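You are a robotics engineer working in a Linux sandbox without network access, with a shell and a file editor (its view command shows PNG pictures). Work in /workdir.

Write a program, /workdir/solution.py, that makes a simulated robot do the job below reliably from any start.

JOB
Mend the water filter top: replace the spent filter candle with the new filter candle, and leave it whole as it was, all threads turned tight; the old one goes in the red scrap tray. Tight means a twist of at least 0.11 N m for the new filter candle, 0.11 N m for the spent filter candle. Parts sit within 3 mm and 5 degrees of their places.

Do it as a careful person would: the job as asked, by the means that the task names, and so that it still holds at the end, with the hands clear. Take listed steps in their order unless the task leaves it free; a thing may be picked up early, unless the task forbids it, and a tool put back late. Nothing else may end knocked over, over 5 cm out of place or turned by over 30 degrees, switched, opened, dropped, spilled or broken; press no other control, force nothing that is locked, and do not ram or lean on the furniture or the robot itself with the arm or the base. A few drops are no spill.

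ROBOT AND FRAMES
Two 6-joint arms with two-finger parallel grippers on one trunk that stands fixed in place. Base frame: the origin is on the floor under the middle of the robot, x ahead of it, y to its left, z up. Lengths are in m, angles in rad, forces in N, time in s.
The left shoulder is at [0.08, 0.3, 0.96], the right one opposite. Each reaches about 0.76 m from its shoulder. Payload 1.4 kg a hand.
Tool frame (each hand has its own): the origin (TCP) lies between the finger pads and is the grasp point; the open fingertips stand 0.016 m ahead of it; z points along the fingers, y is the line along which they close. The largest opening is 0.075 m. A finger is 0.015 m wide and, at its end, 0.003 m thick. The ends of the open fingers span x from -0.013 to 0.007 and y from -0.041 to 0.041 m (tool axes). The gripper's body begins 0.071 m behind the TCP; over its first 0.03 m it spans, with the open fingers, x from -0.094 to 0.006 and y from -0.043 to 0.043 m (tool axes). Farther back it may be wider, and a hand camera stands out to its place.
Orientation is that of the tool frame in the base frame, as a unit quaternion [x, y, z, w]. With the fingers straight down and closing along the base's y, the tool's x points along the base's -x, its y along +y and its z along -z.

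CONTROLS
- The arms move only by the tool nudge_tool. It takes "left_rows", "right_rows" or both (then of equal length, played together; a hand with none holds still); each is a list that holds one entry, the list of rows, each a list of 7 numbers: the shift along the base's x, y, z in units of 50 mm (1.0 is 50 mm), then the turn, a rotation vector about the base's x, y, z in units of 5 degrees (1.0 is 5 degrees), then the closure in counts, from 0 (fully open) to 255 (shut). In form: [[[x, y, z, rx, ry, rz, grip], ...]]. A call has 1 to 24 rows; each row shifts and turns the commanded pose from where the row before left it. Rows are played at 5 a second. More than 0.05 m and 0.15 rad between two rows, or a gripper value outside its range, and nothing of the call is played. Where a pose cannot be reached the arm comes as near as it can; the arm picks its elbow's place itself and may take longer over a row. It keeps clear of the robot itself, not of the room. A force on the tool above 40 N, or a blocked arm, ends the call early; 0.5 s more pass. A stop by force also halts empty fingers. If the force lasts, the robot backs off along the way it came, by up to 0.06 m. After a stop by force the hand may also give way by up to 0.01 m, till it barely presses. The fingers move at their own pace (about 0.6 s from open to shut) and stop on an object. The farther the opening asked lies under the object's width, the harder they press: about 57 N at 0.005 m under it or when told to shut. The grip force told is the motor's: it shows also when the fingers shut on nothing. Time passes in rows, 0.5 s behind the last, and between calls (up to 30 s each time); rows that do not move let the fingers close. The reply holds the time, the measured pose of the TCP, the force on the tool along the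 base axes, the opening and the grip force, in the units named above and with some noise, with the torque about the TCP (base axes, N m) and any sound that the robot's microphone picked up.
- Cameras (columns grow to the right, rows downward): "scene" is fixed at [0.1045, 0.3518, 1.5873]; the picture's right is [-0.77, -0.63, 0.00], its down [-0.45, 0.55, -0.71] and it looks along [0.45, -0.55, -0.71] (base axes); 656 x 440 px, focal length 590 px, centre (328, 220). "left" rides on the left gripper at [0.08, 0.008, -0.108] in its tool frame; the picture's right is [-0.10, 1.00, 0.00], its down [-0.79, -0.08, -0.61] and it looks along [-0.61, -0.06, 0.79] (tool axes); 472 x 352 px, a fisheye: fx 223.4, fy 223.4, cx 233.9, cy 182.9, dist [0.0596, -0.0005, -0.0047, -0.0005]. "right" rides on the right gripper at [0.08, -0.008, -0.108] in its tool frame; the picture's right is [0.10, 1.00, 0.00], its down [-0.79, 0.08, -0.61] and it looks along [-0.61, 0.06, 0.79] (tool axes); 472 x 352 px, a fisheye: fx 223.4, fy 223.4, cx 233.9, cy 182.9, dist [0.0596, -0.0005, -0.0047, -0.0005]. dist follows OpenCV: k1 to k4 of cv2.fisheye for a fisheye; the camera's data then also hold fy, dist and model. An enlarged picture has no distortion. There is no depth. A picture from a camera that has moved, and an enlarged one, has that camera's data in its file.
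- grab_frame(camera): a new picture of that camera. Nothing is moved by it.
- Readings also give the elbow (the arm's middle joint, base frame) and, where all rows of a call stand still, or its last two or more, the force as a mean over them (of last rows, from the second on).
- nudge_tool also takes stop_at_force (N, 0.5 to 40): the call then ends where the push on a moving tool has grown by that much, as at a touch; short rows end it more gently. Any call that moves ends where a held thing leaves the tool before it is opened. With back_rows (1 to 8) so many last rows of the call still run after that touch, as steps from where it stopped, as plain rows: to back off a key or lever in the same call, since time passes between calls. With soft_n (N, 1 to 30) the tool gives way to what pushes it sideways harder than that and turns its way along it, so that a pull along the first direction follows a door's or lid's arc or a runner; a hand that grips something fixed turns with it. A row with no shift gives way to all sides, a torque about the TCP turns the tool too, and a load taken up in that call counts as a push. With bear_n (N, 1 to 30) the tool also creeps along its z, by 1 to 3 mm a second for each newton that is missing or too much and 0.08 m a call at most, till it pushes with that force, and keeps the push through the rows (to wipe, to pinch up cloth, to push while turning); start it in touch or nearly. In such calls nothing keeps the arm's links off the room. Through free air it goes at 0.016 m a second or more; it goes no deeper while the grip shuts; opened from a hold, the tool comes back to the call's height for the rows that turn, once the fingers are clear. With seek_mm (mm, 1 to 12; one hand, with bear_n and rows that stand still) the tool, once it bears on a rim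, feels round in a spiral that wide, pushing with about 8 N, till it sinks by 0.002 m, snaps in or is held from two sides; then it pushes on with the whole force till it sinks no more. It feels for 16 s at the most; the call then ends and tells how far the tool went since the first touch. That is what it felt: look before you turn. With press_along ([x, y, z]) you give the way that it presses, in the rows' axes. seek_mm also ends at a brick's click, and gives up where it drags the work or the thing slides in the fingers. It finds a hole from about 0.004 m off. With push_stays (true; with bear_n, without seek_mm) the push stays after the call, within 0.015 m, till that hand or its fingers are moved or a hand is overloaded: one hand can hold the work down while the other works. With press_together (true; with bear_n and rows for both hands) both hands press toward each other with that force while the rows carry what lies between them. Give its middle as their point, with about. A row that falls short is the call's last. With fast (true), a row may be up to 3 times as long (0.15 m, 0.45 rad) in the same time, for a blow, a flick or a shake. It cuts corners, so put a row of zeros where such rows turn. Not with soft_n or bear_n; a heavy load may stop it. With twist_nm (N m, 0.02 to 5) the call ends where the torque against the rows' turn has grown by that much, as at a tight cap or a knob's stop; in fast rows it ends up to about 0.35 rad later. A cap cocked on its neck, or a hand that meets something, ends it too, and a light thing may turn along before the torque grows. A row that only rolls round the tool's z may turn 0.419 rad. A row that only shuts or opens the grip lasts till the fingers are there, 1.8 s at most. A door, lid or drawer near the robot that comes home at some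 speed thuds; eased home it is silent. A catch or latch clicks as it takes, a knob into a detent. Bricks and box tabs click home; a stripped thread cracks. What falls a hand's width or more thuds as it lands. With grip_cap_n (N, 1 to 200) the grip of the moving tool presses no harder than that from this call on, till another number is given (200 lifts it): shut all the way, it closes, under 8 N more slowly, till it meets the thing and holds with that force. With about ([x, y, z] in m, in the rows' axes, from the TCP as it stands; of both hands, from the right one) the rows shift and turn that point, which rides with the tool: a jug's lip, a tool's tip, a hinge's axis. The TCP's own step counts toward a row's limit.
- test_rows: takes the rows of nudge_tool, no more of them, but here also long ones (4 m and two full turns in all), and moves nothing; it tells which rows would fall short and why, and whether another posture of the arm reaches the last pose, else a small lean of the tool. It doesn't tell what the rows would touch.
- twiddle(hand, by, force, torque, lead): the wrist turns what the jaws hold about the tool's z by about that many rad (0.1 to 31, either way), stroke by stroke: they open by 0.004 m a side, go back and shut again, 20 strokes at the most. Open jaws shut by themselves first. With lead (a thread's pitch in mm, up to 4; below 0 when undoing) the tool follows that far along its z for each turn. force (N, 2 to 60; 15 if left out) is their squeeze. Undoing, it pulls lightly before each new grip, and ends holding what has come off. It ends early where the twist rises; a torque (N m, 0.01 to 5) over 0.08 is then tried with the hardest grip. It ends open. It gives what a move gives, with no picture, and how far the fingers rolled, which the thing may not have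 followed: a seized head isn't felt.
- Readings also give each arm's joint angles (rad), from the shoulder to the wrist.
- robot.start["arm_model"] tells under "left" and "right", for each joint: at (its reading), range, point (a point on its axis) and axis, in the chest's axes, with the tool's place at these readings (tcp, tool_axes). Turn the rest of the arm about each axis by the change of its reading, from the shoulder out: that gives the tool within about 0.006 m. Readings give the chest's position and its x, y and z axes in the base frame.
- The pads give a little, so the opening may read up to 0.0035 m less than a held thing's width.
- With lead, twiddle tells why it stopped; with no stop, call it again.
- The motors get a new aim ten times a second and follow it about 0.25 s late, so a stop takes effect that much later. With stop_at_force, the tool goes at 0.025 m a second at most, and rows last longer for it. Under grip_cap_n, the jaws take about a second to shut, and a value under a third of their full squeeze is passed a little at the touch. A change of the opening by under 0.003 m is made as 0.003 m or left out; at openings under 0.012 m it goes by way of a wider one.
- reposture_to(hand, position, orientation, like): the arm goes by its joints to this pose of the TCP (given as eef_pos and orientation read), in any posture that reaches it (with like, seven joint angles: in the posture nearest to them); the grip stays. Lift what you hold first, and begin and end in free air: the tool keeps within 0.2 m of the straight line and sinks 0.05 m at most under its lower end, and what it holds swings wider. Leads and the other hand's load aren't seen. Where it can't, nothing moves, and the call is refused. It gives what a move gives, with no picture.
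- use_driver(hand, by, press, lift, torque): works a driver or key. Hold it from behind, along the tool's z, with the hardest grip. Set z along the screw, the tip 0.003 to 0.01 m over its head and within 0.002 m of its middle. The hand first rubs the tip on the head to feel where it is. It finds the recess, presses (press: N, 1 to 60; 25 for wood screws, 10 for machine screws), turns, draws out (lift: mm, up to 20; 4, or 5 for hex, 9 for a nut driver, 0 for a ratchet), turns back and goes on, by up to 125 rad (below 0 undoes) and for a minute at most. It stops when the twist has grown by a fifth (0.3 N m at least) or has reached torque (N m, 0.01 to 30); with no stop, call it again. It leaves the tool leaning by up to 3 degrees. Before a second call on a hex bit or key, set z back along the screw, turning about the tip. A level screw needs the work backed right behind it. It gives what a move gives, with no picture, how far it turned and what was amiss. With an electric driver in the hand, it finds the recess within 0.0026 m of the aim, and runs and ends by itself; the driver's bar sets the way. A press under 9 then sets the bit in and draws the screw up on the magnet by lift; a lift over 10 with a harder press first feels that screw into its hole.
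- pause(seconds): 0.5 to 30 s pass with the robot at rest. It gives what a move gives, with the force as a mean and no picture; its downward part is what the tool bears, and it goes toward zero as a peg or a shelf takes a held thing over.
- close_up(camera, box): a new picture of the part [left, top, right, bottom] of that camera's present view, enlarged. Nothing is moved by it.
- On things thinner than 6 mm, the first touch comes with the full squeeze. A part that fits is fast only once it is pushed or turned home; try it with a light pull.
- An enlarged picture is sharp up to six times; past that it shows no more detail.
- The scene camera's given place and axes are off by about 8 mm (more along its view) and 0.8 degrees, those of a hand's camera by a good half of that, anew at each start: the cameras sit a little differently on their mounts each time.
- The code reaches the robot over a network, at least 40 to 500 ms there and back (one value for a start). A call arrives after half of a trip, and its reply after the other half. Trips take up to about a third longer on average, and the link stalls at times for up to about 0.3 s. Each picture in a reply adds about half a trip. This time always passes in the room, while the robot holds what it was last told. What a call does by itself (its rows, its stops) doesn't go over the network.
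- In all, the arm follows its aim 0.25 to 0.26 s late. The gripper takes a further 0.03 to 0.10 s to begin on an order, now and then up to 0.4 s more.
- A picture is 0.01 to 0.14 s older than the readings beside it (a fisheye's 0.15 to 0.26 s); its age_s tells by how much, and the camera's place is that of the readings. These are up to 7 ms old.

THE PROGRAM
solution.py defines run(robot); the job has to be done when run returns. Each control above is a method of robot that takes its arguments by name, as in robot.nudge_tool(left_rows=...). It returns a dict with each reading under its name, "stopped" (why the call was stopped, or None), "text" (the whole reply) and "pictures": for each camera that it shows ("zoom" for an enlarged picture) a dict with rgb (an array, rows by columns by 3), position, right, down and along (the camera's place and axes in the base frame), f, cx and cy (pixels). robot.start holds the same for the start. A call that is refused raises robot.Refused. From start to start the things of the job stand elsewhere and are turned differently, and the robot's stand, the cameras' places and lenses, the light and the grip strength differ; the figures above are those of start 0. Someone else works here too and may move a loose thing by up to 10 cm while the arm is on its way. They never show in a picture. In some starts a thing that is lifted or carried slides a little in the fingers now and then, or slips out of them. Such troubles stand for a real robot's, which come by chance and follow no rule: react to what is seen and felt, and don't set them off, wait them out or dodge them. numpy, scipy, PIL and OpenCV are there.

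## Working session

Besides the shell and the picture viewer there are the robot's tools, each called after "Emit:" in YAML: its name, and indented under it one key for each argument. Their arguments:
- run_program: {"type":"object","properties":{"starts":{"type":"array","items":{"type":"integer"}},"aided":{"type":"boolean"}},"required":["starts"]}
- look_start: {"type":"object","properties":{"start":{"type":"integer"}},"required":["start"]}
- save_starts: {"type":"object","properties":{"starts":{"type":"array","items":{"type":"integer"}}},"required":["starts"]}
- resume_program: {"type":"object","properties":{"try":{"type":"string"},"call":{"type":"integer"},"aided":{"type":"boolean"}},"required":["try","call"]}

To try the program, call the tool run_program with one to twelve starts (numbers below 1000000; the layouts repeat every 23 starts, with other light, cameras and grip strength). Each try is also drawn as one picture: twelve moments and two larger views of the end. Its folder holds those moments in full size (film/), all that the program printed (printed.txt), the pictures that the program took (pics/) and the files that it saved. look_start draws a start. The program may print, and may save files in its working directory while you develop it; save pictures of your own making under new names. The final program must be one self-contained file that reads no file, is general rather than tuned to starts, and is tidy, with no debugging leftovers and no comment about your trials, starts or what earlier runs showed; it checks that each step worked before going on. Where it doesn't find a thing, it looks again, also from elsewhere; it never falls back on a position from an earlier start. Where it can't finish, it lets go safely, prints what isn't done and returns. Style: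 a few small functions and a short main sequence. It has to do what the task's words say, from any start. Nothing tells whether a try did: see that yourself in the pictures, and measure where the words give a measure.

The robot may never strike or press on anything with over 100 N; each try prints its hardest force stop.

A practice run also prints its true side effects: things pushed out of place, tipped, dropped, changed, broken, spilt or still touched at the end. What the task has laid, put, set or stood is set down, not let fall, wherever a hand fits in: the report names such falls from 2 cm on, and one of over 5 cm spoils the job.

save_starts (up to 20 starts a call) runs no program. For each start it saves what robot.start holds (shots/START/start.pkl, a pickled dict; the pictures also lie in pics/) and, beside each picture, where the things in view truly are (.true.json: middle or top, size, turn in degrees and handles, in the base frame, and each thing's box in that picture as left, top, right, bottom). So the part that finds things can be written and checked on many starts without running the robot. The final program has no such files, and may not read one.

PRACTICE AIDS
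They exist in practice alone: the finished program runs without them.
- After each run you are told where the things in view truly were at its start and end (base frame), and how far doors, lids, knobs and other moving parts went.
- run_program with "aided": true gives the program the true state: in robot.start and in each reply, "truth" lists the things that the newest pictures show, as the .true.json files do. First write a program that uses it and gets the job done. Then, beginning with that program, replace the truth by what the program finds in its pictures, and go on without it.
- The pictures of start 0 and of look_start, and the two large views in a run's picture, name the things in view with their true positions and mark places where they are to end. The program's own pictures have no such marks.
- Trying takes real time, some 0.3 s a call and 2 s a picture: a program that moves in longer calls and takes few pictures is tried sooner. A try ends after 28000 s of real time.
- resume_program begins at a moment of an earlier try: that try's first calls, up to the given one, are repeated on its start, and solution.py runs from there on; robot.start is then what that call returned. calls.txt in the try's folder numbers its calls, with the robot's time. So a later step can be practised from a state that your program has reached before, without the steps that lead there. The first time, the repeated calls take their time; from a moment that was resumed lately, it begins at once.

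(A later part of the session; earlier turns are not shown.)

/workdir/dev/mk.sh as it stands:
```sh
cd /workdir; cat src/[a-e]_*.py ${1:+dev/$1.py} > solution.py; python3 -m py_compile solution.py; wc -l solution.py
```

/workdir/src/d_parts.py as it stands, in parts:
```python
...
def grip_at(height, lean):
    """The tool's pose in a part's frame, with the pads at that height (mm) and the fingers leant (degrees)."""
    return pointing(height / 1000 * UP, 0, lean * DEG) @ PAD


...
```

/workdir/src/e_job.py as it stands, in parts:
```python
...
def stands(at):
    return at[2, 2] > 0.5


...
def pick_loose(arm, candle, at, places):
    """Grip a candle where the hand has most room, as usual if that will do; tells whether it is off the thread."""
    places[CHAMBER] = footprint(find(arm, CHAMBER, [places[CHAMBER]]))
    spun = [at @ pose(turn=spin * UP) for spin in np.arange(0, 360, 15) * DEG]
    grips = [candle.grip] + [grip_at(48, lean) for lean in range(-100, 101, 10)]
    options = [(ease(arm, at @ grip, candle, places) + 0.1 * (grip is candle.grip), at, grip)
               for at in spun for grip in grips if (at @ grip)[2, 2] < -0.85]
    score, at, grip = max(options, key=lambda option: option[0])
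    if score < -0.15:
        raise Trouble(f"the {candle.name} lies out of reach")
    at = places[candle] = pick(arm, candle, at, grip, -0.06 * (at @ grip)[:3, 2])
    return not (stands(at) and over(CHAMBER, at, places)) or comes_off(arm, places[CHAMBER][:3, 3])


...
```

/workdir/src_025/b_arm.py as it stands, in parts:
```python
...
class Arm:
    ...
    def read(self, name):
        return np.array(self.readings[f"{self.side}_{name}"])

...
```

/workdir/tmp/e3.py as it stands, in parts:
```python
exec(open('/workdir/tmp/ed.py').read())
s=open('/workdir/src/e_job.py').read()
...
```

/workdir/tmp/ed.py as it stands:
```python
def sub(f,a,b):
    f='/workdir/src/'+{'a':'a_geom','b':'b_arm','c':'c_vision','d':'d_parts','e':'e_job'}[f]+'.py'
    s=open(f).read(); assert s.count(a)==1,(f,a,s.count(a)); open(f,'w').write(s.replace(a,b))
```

```bash
cd /workdir && cat src/c_vision.py src/d_parts.py
```

```text
# ---------------------------------------------------------------- pictures

class View:
    """A hand camera's picture with the camera's pose."""

    def __init__(self, picture, camera):
        self.camera = camera
        self.rgb = np.asarray(picture["rgb"])
        self.focus, self.centre = picture["f"], np.array([picture["cx"], picture["cy"]])
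        self.lens = np.poly1d([c for k in picture["dist"][::-1] for c in (k, 0)] + [1, 0])
        self.smooth = cv2.GaussianBlur(self.rgb.astype(np.float32), (0, 0), 0.6)
        self.usable = np.ones(self.rgb.shape[:2], np.uint8)
        v, u = np.indices(self.usable.shape)
        self.usable[np.hypot(u - self.centre[0], v - self.centre[1]) > 1.1 * self.focus] = 0
        self.usable[[0, 1, -2, -1]] = self.usable[:, [0, 1, -2, -1]] = 0

    def pixels(self, points):
        """Project points given in the camera's frame."""
        off_axis = norm(points[..., :2])[..., None] + 1e-12
        angle = np.minimum(np.arctan2(off_axis, points[..., 2:]), 1.6)
        return self.centre + self.focus * self.lens(angle) * points[..., :2] / off_axis

    def rays(self, pixels):
        """Directions, in the board's frame, that pixels look along."""
        flat = (np.asarray(pixels, float) - self.centre) / self.focus
        angles = np.linspace(0, 1.6, 400)
        angle = np.interp(norm(flat), self.lens(angles), angles)[..., None]
        return np.concatenate([np.sin(angle) * unit(flat), np.cos(angle)], -1) @ self.camera[:3, :3].T

    def on_level(self, pixels, height):
        rays = self.rays(pixels)
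        return self.camera[:3, 3] + rays * ((height - self.camera[2, 3]) / np.minimum(rays[..., 2:], -0.05))

    def sample(self, pixels):
        flat = pixels.reshape(-1, pixels.shape[-2], 2).astype(np.float32)
        colours = cv2.remap(self.smooth, flat, None, cv2.INTER_LINEAR, None, cv2.BORDER_REPLICATE)
        return colours.reshape(*pixels.shape[:-1], 3)

    def whiteness(self, points):
        """How white the picture is at points of the board's frame."""
        pixels = self.pixels(apply(inv(self.camera), points))
        colours = self.sample(pixels)
        return colours.min(-1) ** 2 / (colours.max(-1) + 1) * self.sees(pixels)

    def sees(self, pixels):
        return map_coordinates(self.usable, [pixels[..., 1], pixels[..., 0]], order=0) > 0

    def cover(self, corners):
        """Leave out the pixels within a polygon."""
        corners = [corners.round().astype(np.int32)]
        cv2.fillPoly(self.usable, corners, 0)
        cv2.polylines(self.usable, corners, True, 0, 6)

    def across(self, points, along):
        """Pixels of edge points (camera's frame) and the picture's directions across the edge."""
        pixels = self.pixels(points)
        along = unit(self.pixels(points + 1e-4 * along) - pixels)
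        return pixels, along[..., ::-1] * [1, -1]

    def edges(self, pixels, across, contrast, reach):
        """The strongest step of the expected kind within `reach` pixels of each point."""
        offsets = np.arange(-reach - 1.5, reach + 1.6, 0.5)
        colours = self.sample(pixels[:, None] + offsets[:, None] * across[:, None])
        strength = strength_of(colours[:, 4:], colours[:, :-4], contrast[:, None])
        offsets, index = offsets[2:-2], np.arange(len(pixels))
        best = np.argmax((strength * (1 - 0.4 * (offsets / reach) ** 2))[:, 1:-1], 1) + 1
        left, peak, right = (strength[index, best + k] for k in (-1, 0, 1))
        shift = offsets[best] + np.clip(0.25 * (left - right) / np.minimum(left - 2 * peak + right, -1e-6), -0.7, 0.7)
        found = pixels + shift[:, None] * across
        return found, (peak > 0.025) & (abs(shift) <= reach) & self.sees(found)


def tint(rgb):
    """Brightness, blue against yellow and green against red; light and shade change only the first."""
    logs = np.log(rgb + 12)
    return logs @ np.array([[0.15, -0.5, -1], [0.15, -0.5, 1], [0.15, 1, 0]], np.float32)


def strength_of(left, right, contrast):
    """The size of a step of colour, weighted by how well it agrees with the expected contrast."""
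    agreement = (unit(tint(left) - tint(right)) * contrast).sum(-1) + 0.3 * ~contrast.any(-1)
    return norm(left - right) / np.sqrt(60 * (left + right + 60).sum(-1)) * np.clip(0.35 + agreement, 0, 1)


def polyline(corners, contrast, count):
    """Edge samples, each a row of place, direction and the contrast of its left to its right."""
    parts = (np.arange(count)[:, None] + 0.5) / count
    return np.vstack([np.c_[a + parts * (b - a), np.tile(np.r_[unit(b - a), contrast], (count, 1))]
                      for a, b in zip(corners, corners[1:])])


def fit(view, outline, place, doubt, reaches, start=0.0):
    """Pull an outline onto the picture's edges.

    place(x) is the thing's pose in the camera's frame, where x has the mean zero and the
    covariance `doubt`; outline(eye) gives its edge samples as seen from a point of its frame.
    Each round looks for edges within its reach (pixels), the first one at x = start.
    Returns x, its covariance and the share of the outline that lies on edges.
    """
    x, prior, share = start + np.zeros(len(doubt)), np.linalg.cholesky(inv(doubt)).T, 0.0
    for reach in reaches:
        T = place(x)
        samples = outline(inv(T)[:3, 3])
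        pixels, across = view.across(apply(T, samples[:, :3]), samples[:, 3:6] @ T[:3, :3].T)
        found, good = view.edges(pixels, across, samples[:, 6:], reach)
        if good.sum() < 8:
            return x, doubt, 0.0
        slack = max(0.5, reach / 5)

        def misses(x):
            return ((view.pixels(apply(place(x), samples[good, :3])) - found[good]) * across[good]).sum(1)

        def cost(x):
            miss = misses(x) / slack
            return np.r_[np.sign(miss) * np.sqrt(np.log1p(miss ** 2)), prior @ x]

        result = least_squares(cost, x, x_scale=np.sqrt(np.diag(doubt)), max_nfev=12)
        x = result.x
        share = (abs(misses(x)) < 1).sum() / max(view.sees(pixels).sum(), 30)
    return x, inv(result.jac.T @ result.jac), share


# ---------------------------------------------------------------- calibration

FINGER_Z = np.array([16.3, 12.3, 6.3, 0.3, -9.7, -19.7, -29.7]) / 1000
FINGER_BACK_X = np.array([-4.7, -8.3, -13.8, -18.6, -24.8, -31.6, -37.9]) / 1000
FINGER_THICK = np.array([2.6, 3.4, 4.4, 5.5, 7.2, 11.2, 15.4]) / 1000
FINGER_FRONT_X = 0.0063


def finger_corners(gap):
    """Both fingers' outlines in the tool's frame, as the hand's camera sees them."""
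    inner = np.c_[FINGER_BACK_X, np.full(7, gap / 2), FINGER_Z]
    outer = np.c_[np.full(7, FINGER_FRONT_X), gap / 2 + FINGER_THICK, FINGER_Z]
    finger = np.vstack([inner[::-1], [FINGER_FRONT_X, gap / 2, FINGER_Z[0]], outer])
    return finger, finger[::-1] * [1, -1, 1]


def hide_hand(view, arm):
    """Leave out the pixels that the hand itself covers."""
    for finger, side in zip(finger_corners(arm.gap()), (1, -1)):
        root = [[FINGER_FRONT_X, side * (arm.gap() / 2 + 0.036), -0.071], [-0.065, side * arm.gap() / 2, -0.071]]
        view.cover(view.pixels(apply(inv(arm.mount), np.vstack([finger, root[::side]]))))
    body = np.linspace([-0.06, -0.08, -0.06], [-0.06, 0.08, -0.06], 9)
    view.cover(np.vstack([view.pixels(apply(inv(arm.mount), body)), [[420, 270], [420, 360], [50, 360], [50, 270]]]))
    return view


def calibrate_mount(arm, view):
    """Find the camera's place on the hand from where it shows the fingers."""
    samples = np.vstack([polyline(finger, (1, 0, 0), 3) for finger in finger_corners(arm.gap())])
    x, _, share = fit(view, lambda eye: samples, lambda x: inv(pose(x) @ arm.mount),
                      np.eye(3) * 0.005 ** 2, (16, 10, 6, 3, 2))
    if share > 0.7:
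        arm.mount = pose(x) @ arm.mount
    return share > 0.7


def find_board(arm, view):
    """Rough calibration: try many places of the board against the blue top around it."""
    rng = np.random.default_rng(0)
    samples = BOARD.outline(UP)[::2]
    outward = np.cross(samples[:, 3:6], UP)
    mean = np.zeros(6)
    spread = np.r_[np.minimum(np.sqrt(np.diag(arm.doubt)[6:]), [0.1, 0.15, 0.004]), 0.05, 0.05, 0.06]
    for width in (0.04, 0.03, 0.025, 0.02, 0.015, 0.012):
        tries = mean + spread * rng.standard_normal((2500, 6))
        turns = Rotation.from_rotvec(tries[:, 3:]).as_matrix() @ view.camera[:3, :3]
        rim = samples[:, :3] - tries[:, None, :3] - view.camera[:3, 3]
        inside, outside = (view.pixels((rim + side * width * outward) @ turns) for side in (-1, 1))
        change = np.clip(tint(view.sample(outside)) - tint(view.sample(inside)), -0.5, 0.5)[..., 1]
        best = tries[np.argsort(-(change * view.sees(inside) * view.sees(outside)).sum(1))[:40]]
        mean, spread = best.mean(0), best.std(0) * 1.2
    goal = stepped(view.camera, mean) @ inv(arm.mount)
    wrist = np.linalg.solve(arm.chain(arm.joints())[1][3:, 3:], mean[3:])
    arm.errors = arm.errors + np.r_[0, 0, 0, wrist, 0, 0, 0]
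    arm.errors[6:] += step(arm.where(), goal)[:3]


def calibrate_joints(arm, view):
    """Improve the joint offsets and the board's place from the board's edges."""
    play = np.diag(np.repeat([0.002, 0.35 * DEG], 3) ** 2)
    x, doubt, share = fit(view, BOARD.outline,
                          lambda x: inv(stepped(arm.where(arm.known + x[:9]), x[9:]) @ arm.mount),
                          block_diag(arm.doubt, play), (20, 12, 7, 4, 2, 2), np.r_[arm.errors - arm.known, np.zeros(6)])
    if share > 0.5:
        arm.errors = arm.known = arm.known + x[:9]
        arm.doubt = doubt[:9, :9]
    return share > 0.5


# ---------------------------------------------------------------- the things

BLACK, CREAM, PLAIN = (-1, 0, 0), (0.9, 0, 0.4), (0, 0, 0)  # contrasts, as tint() gives them; plain takes any
GREEN, BLUE, RED, WOOD = (-0.3, 0, 0.9), (0, 1, 0), (-0.3, 0, -0.95), (0, -1, 0)
PAD = pose((0.002, 0, -0.008))  # the tool's pose from the middle of the pads


def cross2(u, v):
    return u[..., 0] * v[..., 1] - u[..., 1] * v[..., 0]


def grip_at(height, lean):
    """The tool's pose in a part's frame, with the pads at that height (mm) and the fingers leant (degrees)."""
    return pointing(height / 1000 * UP, 0, lean * DEG) @ PAD


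class Box:
    """A rectangular thing with its origin below the middle of its top, which lies at `height`."""

    def __init__(self, name, size, height, colour):
        self.name, self.size, self.height, self.colour = name, np.array(size), height, colour
        self.radius, self.least = norm(self.size[:2]) / 2, 0.6

    def outline(self, eye):
        corners = np.array([[1, 1, 0], [-1, 1, 0], [-1, -1, 0], [1, -1, 0], [1, 1, 0]]) * self.size / 2
        sides = []
        for a, b in zip(corners, corners[1:]):
            level = (self.height - self.size[2] * ((eye - (a + b) / 2) @ (a + b) > 0)) * UP
            sides.append(polyline([a + level, b + level], self.colour, 40))
        return np.vstack(sides)


class Part:
    """A round part. Its profile runs from the middle of its foot, the origin, to the middle of its
    top: radius and height in mm, and the colour of the face that begins there. `seat` is its height
    in the chamber, `entry` the height over that at which it is lined up, `width` its width at the
    grip, `least` the share of its outline that has to show."""

    def __init__(self, name, profile, grip=None, width=0, seat=0, entry=0, least=0.7):
        self.name, self.grip, self.least = name, grip, least
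        self.width, self.seat, self.entry = np.array([width, seat, entry]) / 1000
        self.corners = np.array([corner[:2] for corner in profile]) / 1000
        self.colours = np.array([corner[2] for corner in profile[:-1]], float)
        self.radius, self.height = self.corners.max(0)

    def plumbed(self, at):
        """The standing part's pose set upright about its upper end, which a picture places best."""
        upper = 0.8 * self.height * UP
        return pose(apply(at, upper) - upper, turn_of(at) * UP)

    def hides(self, points, eye):
        """Which of the points lie behind the part."""
        ray = points[:, None] + np.geomspace(0.002, 0.2, 14)[:, None] * unit(eye - points)[:, None]
        ray = np.dstack([norm(ray[..., :2]), ray[..., 2]])[:, :, None]
        a, b, c, d = ray[:, :-1], ray[:, 1:], self.corners[:-1], self.corners[1:]
        return ((cross2(b - a, c - a) * cross2(b - a, d - a) < 0)
                & (cross2(d - c, a - c) * cross2(d - c, b - c) < 0)).any((1, 2))

    def outline(self, eye):
        """Samples of the edges that show from the eye: rims, creases and flanks."""
        away, toward = norm(eye[:2]) + 1e-9, np.arctan2(eye[1], eye[0])
        slopes = unit(np.diff(self.corners, axis=0))
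        level = cross2([0, eye[2]] - self.corners[:-1], slopes)
        samples = []
        for k, (corner, slope, colour) in enumerate(zip(self.corners, slopes, self.colours)):
            if slope[1] * away > abs(level[k]):
                spread = np.arccos(-level[k] / (slope[1] * away))
                ends = self.corners[k:k + 2]
                for side in (1, -1):
                    flank = [circle(*end, toward + side * spread) for end in ends[::side]]
                    samples.append(polyline(flank, colour, int(norm(ends[1] - ends[0]) / 0.003) + 1))
            if k:
                angles = np.linspace(-np.pi, np.pi, int(20 + 700 * corner[0]), endpoint=False)
                before, after = (slopes[j, 1] * away * np.cos(angles) + level[j] > 0 for j in (k - 1, k))
                contrast = np.outer(after, colour) - np.outer(before, self.colours[k - 1])
                rim = (before != after) & (cross2(slopes[k - 1], slope) > 0)
                crease = before & after & (contrast.any(1) | (slopes[k - 1] @ slope < 0.3))
                along = circle(1, 0, toward + angles + np.pi / 2)
                samples.append(np.c_[circle(*corner, toward + angles), along, unit(contrast)][rim | crease])
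        samples = np.vstack(samples)
        return samples[~self.hides(samples[:, :3], eye)]


def circle(radius, height, angle):
    return np.stack(np.broadcast_arrays(radius * np.cos(angle), radius * np.sin(angle), height), -1)


def candle_of(name, width):
    return Part(name, [(0, 0, BLACK), (5.8, 0, BLACK), (5.8, 9.3, BLACK), (28.5, 9.3, BLACK), (28.5, 16.7, BLACK),
                       (26.4, 16.7, PLAIN), (26.4, 56.5, PLAIN), (23.2, 64, PLAIN), (12, 67.9, PLAIN), (0, 69.1)],
                grip_at(53, 20), width, seat=13.5, entry=15, least=0.55)


BOARD = Box("work board", (0.34, 0.88, 0.012), 0, WOOD)
TRAY = Box("scrap tray", (0.15, 0.1, 0.025), 0.03, RED)
CHAMBER = Part("chamber",
               [(0, 0, PLAIN), (84.6, 0, PLAIN), (84.6, 121.7, PLAIN), (83.6, 121.7, PLAIN), (83.6, 11, PLAIN),
                (29, 11, BLACK), (29, 22.6, BLACK), (9.4, 22.6, (-1.5, 0, 0)), (0, 15)], least=0.45)
LID = Part("lid",
           [(0, 0, PLAIN), (92, 0, PLAIN), (92, 8.6, PLAIN), (45, 28, PLAIN), (10.8, 31, BLACK),
            (12.6, 36.6, BLACK), (12.6, 47.2, BLACK), (10, 49.8, BLACK), (0, 49.8)],
           grip_at(43.5, 30), width=25.3, seat=117, entry=14)
DISH = Part("strainer dish",
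            [(0, 0, CREAM), (75, 0, CREAM), (80, 17.5, CREAM), (88.9, 17.5, CREAM), (88.9, 18.6, CREAM),
             (77.7, 18.6, CREAM), (74.2, 1, CREAM), (25, 1, CREAM), (25, 18.5, CREAM), (23.3, 18.6, GREEN),
             (23.3, 30, GREEN), (20.8, 34.8, GREEN), (16.5, 34.8, (-0.3, 0, 0)), (0, 34.8)],
            grip_at(17, 30), width=52.8, seat=105, entry=10, least=0.62)
CAGE = Part("candle cage",
            [(0, 0, BLUE), (33.6, 0, BLUE), (33.6, 78.1, BLUE), (10.7, 78.1, BLUE), (10.7, 94, BLUE), (0, 94)],
            grip_at(90, 30), width=20.8, seat=10, entry=28)
SPENT, FRESH = candle_of("spent candle", 52), candle_of("new candle", 50.7)


# ---------------------------------------------------------------- finding them

SAFE = 0.2  # a hand at this height clears everything on the board
RUN_UP = np.array([1.5, 0, 0, 0, 1.5, 1.5]) * DEG  # takes up the play of the unloaded joints the same way at each look


def refine(view, thing, guess, doubt=None, reaches=(12, 8, 5, 3, 2)):
    """A thing's pose near a guess that is good to `doubt` (mm, degrees), and the share of its outline seen."""
    if doubt is None:
        plumb = abs(guess[2, :3])
        doubt = np.r_[5 - 2 * plumb, (1 + 9 * (plumb > 0.9)) * [1, 1, 0.01 if isinstance(thing, Part) else 1]]
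    seen = inv(view.camera) @ guess
    x, _, share = fit(view, thing.outline, lambda x: seen @ pose(x[:3], x[3:]),
                      np.diag((doubt * np.repeat([0.001, DEG], 3)) ** 2), reaches)
    return guess @ pose(x[:3], x[3:]), share


def clearest(fits):
    return max(fits, key=lambda found: found[1])


def square(half, pitch):
    """Level shifts on a grid."""
    line = np.arange(-half, half + 1) * pitch
    return np.array([(x, y, 0) for x in line for y in line])


def edge_scores(view, thing, guess, shifts):
    """How well a thing's outline meets the picture's edges at each shift from the guess."""
    seen = inv(view.camera) @ guess
    samples = thing.outline(inv(seen)[:3, 3])
    samples = samples[::len(samples) // 60 + 1]
    points = apply(seen, samples[:, :3]) + (shifts @ view.camera[:3, :3])[:, None]
    pixels, across = view.across(points, samples[:, 3:6] @ seen[:3, :3].T)
    strength = strength_of(view.sample(pixels + 2.5 * across), view.sample(pixels - 2.5 * across), samples[:, 6:])
    return (np.minimum(strength, 0.3) * view.sees(pixels)).mean(1)


def ranked(views, thing, guesses):
    """Each guess slid to its best place within a small level square, the best first."""
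    shifts, slid = square(4, 0.005), []
    for guess in guesses:
        scores = sum(edge_scores(view, thing, guess, shifts) for view in views)
        slid.append((scores.max(), stepped(guess, shifts[scores.argmax()])))
    return [guess for _, guess in sorted(slid, key=lambda entry: -entry[0])]


def search(view, thing, guesses):
    found = [refine(view, thing, guess, reaches=(8, 5, 3, 2)) for guess in ranked([view], thing, guesses)[:5]]
    return clearest(found + [refine(view, thing, guesses[0], reaches=(5, 3, 2))])


def reconcile(views, thing, at):
    """The pose near a guess that suits several pictures, and the mean share of the outline seen in them."""
    for view in views * 2:
        at, _ = refine(view, thing, at, (2, 2, 2, 3, 3, 0.1), (5, 3, 2))
    return at, np.mean([refine(view, thing, at, (1, 1, 1, 1, 1, 0.1), (2,))[1] for view in views])


def hide_load(view, arm):
    """Leave out the pixels that the part in the hand covers."""
    if arm.load:
        points = np.vstack([circle(*corner, np.arange(36) * 10 * DEG) for corner in arm.load.corners])
        pixels = view.pixels(apply(inv(arm.hold @ arm.mount), points))
        view.cover(cv2.convexHull(pixels.astype(np.float32)))
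    return view


def viewpoint(arm, point, turn=0.0):
    """A tool pose from which the camera sees a point well, past what the hand holds."""
    facing, level = arm.heading(point) + turn, clear_height(arm)
    for lean in np.arange(10, 60, 4) * DEG:
        if arm.load:
            foot = (-0.35 * lean, -0.1, level - arm.hold[2, 3] - point[2])
            goal = pose(point, facing * UP) @ pose(foot) @ arm.hold
        else:
            goal = pointing(point, facing, lean) @ pose((-0.01, 0, -max(0.13, (level - point[2]) / np.cos(lean))))
        if arm.room(goal) > 0.05:
            break
    return goal


def look_from(arm, goal):
    travel(arm, arm.placed(arm.solve(goal, arm.rest)[0] - RUN_UP))
    arm.move(goal)
    return hide_load(arm.look(), arm)


def whitest_spot(arm):
    """Look over the board left of the chamber, where nothing is as white as the new candle."""
    spots = np.mgrid[-0.2:0.14:0.005, -0.08:0.52:0.005, 0:1].T[0]
    views = [look_from(arm, viewpoint(arm, np.array([-0.08, y, 0]))) for y in (0.15, 0.36)]
    white = np.max([view.whiteness(spots + FRESH.radius * UP) for view in views], 0)
    return spots.reshape(-1, 3)[cv2.blur(white, (11, 11)).argmax()]


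def other_candle(view, thing, at):
    """The two candles have the same outline, but only the new one is white."""
    white = view.whiteness(apply(at, circle(0.012, 0.045, np.arange(6)))).max() > 80
    return thing is (SPENT if white else FRESH)


def find(arm, thing, guesses, confirm=True):
    """Look for a thing at its likely poses, then farther round them and from other places."""
    for aside in (0, 0, 0), (0, -0.12, 0), (0, 0.12, 0), (-0.12, 0, 0):
        aim = apply(guesses[0], thing.height * UP) + aside
        view = look_from(arm, viewpoint(arm, aim))
        for shifts in square(0, 0), square(3, 0.045):
            at, share = search(view, thing, [stepped(guess, shift) for guess in guesses for shift in shifts])
            if share > thing.least and not other_candle(view, thing, at):
                far = norm(apply(at, thing.height * UP) - aim) > 0.05
                return find(arm, thing, [at], False) if far and confirm else at
    raise Trouble(f"the {thing.name} is not to be found")
```

```bash
cd /workdir && cat tmp/ed.py && python3 - <<'E'
exec(open('/workdir/tmp/ed.py').read())
sub('e', "grips = [candle.grip] + [grip_at(48, lean) for lean in range(-100, 101, 10)]", "grips = [candle.grip] + [grip_at(53 if stands(at) else 48, lean) for lean in range(-100, 101, 5)]")
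E
cat dev/inj2.py; cat dev/rec2.py; bash dev/mk.sh inj
```

```text
def sub(f,a,b):
    f='/workdir/src/'+{'a':'a_geom','b':'b_arm','c':'c_vision','d':'d_parts','e':'e_job'}[f]+'.py'
    s=open(f).read(); assert s.count(a)==1,(f,a,s.count(a)); open(f,'w').write(s.replace(a,b))

# ---- injected drops of a candle: (task, part, offset from the chamber's middle, height of the foot)
_TRAYS=[(.532,-.123),(.516,.066),(.426,.114),(.502,-.084),(.547,-.108),(.41,.018),(.596,-.148),(.431,-.011),(.493,-.172),(.477,.004),(.421,.029),(.417,.002)]
_PLAN=[
 ('stand_in_tray',SPENT,(.03,.015),.14),
 ('stand_in_tray',SPENT,(-.01,.03),.15),
 ('stand_in_tray',SPENT,(-.01,.05),.15),
 ('stand_in_tray',SPENT,(-.02,.08),.15),
 ('stand_in_tray',SPENT,(-.03,.13),.15),
 ('stand_in_tray',SPENT,(.008,-.004),.09),
 ('line_up',FRESH,(-.035,-.01),.13),
 ('line_up',FRESH,(-.03,.02),.15),
 ('line_up',FRESH,(-.02,.05),.15),
 ('line_up',FRESH,(-.05,.07),.15),
 ('line_up',FRESH,(-.02,.11),.16),
 ('line_up',FRESH,(.018,-.02),.12),
]
_run2=run
def run(robot):
    G=globals()
    t=[x.get('top') or x['centre'] for x in robot.start['truth'] if 'scrap tray' in x['name']][0][:2]
    task,part,off,h=_PLAN[int(np.argmin(norm(np.array(_TRAYS)-t)))]; old=G[task]; oscrap=G['scrap']; otight=G['tighten']
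    def drop(a,*r):
        if a.load is not part: return old(a,*r)
        G[task]=old; places=r[-1]; c=places[CHAMBER][:3,3]
        a.move(upright(a,a.carried()[:3,3]*[1,1,0]+(.15 if norm(a.carried()[:2,3]-c[:2])+norm(np.array(off))>.025 else h)*UP)@a.hold)
        a.move(upright(a,c+[*off,h])@a.hold,within=.002); a.robot.say('INJECT',part.name,a.carried()[:3,3]*1000); print('inject',part.name,off,h)
        a.jaws(part.width+.004); a.robot.pause(seconds=1); a.robot.say('FELL',a.robot.true(part))
        g=a.gap; a.gap=lambda:0.0; ob=G['back_off']
        def bo(arm,places):
            ob(arm,places)
            if arm is a: del a.gap; G['back_off']=ob
        G['back_off']=bo
        raise Trouble('injected slip')
    G[task]=drop
    class Done(BaseException): pass
    def stop(*a): raise Done
    if part is SPENT:
        def s2(*a): oscrap(*a); raise Done
        G['scrap']=s2
    else: G['tighten']=stop
    try: _run2(robot)
    except Done: print('recovered')


# ---- development recorder
import pickle as _pk, time as _tm, sys as _sys, traceback as _tb
np.set_printoptions(precision=1, suppress=True, linewidth=220)
_NAMES={'lid':'chamber lid','strainer dish':'strainer dish','candle cage':'candle cage','spent candle':'spent filter candle','new candle':'new filter candle','chamber':'filter chamber','scrap tray':'scrap tray'}
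class Rec:
    def __init__(s, robot):
        s._r=robot; s.start=robot.start; s.Refused=robot.Refused; s.log=[('start',{},robot.start,0)]; s.truth={}; s.t0=_tm.time(); s._note(robot.start); s.views=[]; s.fits=[]; s.out=open('dev.txt','w'); s.rd=dict(robot.start); s.snaps=[]
    def _note(s,rep):
        for t in rep.get('truth') or []: s.truth[t['name']]=t
    def __getattr__(s,name):
        def call(**kw):
            rep=getattr(s._r,name)(**kw); s._note(rep); s.rd.update(rep); s.log.append((name,kw,rep,_tm.time()-s.t0))
            snd=[l for l in rep.get('text','').split('\n') if 'sound' in l or 'heard' in l or 'microphone' in l]
            if rep.get('stopped') or snd: s.say('!!',rep.get('stopped'),snd)
            return rep
        return call
    def say(s,*a):
        st=[f.name for f in _tb.extract_stack()[:-1] if f.name in _TASKS]
        print(len(s.log)-1,'%.0f'%s.rd['time_s'],'.'.join(st),*a,file=s.out,flush=True)
    def true(s,thing):
        t=s.truth.get(_NAMES.get(thing.name)); b=s.truth.get('filter work board')
        if not t or not b or 'centre' not in t: return ''
        return 'T%s y%d t%d'%((np.array(t['centre'])-b['centre']+[0,0,.001])*1000,t['yaw'],t['tilt'])
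_TASKS=[k for k,v in list(globals().items()) if callable(v) and getattr(v,'__module__','')==__name__ and k not in('attempt','run','look_from','search','refine','fit','Rec')]
_run=run
def run(robot):
    rec=Rec(robot); G=globals(); state={'depth':0}
    def wrap(name,after,owner=None):
        old=getattr(owner,name) if owner else G[name]
        def new(*a,**k):
            state['depth']+=name=='search'
            try: r=old(*a,**k)
            finally: state['depth']-=name=='search'
            after(r,*a,**k); return r
        new.__name__=name
        setattr(owner,name,new) if owner else G.__setitem__(name,new)
    def looked(v,arm,**k):
        v.index=len(rec.log)-1; rec.views.append((v.index,'.'.join(f.name for f in _tb.extract_stack() if f.name in _TASKS),arm.side,v.camera,arm.mount,arm.gap()))
    def fitted(r,view,thing,guess,*a,**k):
        if state['depth']: return
        T,s=r; rec.fits.append((view.index,thing.name,T,s,guess if isinstance(guess,np.ndarray) else guess[0],np.packbits(view.usable),dict(rec.truth.get(_NAMES.get(thing.name)) or {})))
        c=apply(T,thing.height/2*UP)*1000; z=T[:3,2]
        rec.say('SEE',thing.name[:7],'%.2f'%s,c,'tilt',z[:2]/DEG if z[2]>.9 else 'az%.0f el%.0f'%(np.arctan2(z[1],z[0])/DEG,np.arcsin(z[2])/DEG),rec.true(thing),rec.true(CHAMBER) if thing not in(CHAMBER,TRAY) and abs(c[1]+200)<60 else '')
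    def st(a): return 'at',a.where()[:3,3]*1000,'miss',step(a.where(),a.placed(a.target))[:3]*1000,'e',(a.target-a.joints())/DEG,'F',a.read('contact_force'),'Tz',a.read('torque')[2],'g%.1f'%(a.gap()*1000)
    wrap('look',looked,Arm); wrap('refine',fitted); wrap('search',fitted)
    def pushed(r,a,*g,**k):
        if _sys._getframe(2).f_code.co_name not in('move','relax'): rec.say('PUSH',k.get('press',''),*st(a))
    wrap('push',pushed,Arm)
    def moved(r,a,*g,**k):
        m=step(a.where(),g[-1])
        if norm(m[:3])>max(min(k.get('within',1),.012),.002) or norm(m[3:])>3*DEG: rec.say('MOVE short',m[:3]*1000,m[3:]/DEG,'room %.2f'%a.room(g[-1]),*st(a))
    wrap('move',moved,Arm)
    wrap('close_on',lambda r,a,p,at,g: rec.say('GRIP',*st(a),'off',step(g,a.hold)[:3]*1000))
    wrap('calibrate_joints',lambda r,a,v: rec.say(a.side,r,a.errors[:6]/DEG,a.errors[6:]*1000))
    wrap('calibrate_mount',lambda r,a,v: rec.say(a.side,r,a.mount[:3,3]*1000))
    wrap('relax',lambda r,a: rec.say('RELAX',a.where()[:3,3]*1000,rec.true(a.load) if a.load else ''),Arm)
    wrap('comes_off',lambda r,a,x: rec.say('OFF',r,*st(a),rec.true(CHAMBER)))
    wrap('insert',lambda r,a,g: rec.say('INS',r,a.carried()[:3,3]*1000,'goal',g[:3,3]*1000,rec.true(a.load),rec.true(CHAMBER),'F',a.read('contact_force')))
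    wrap('back_off',lambda r,a,p: rec.say('BACK',a.side,_sys.exc_info()[1]))
    try: _run(rec)
    finally:
        print('calls',len(rec.log),'pictures',len(rec.views),'time',rec.rd['time_s'],'real %.0f'%(_tm.time()-rec.t0))
        _pk.dump(rec.log,open('log.pkl','wb')); _pk.dump({'views':rec.views,'fits':rec.fits},open('extra.pkl','wb'))
1387 solution.py
```

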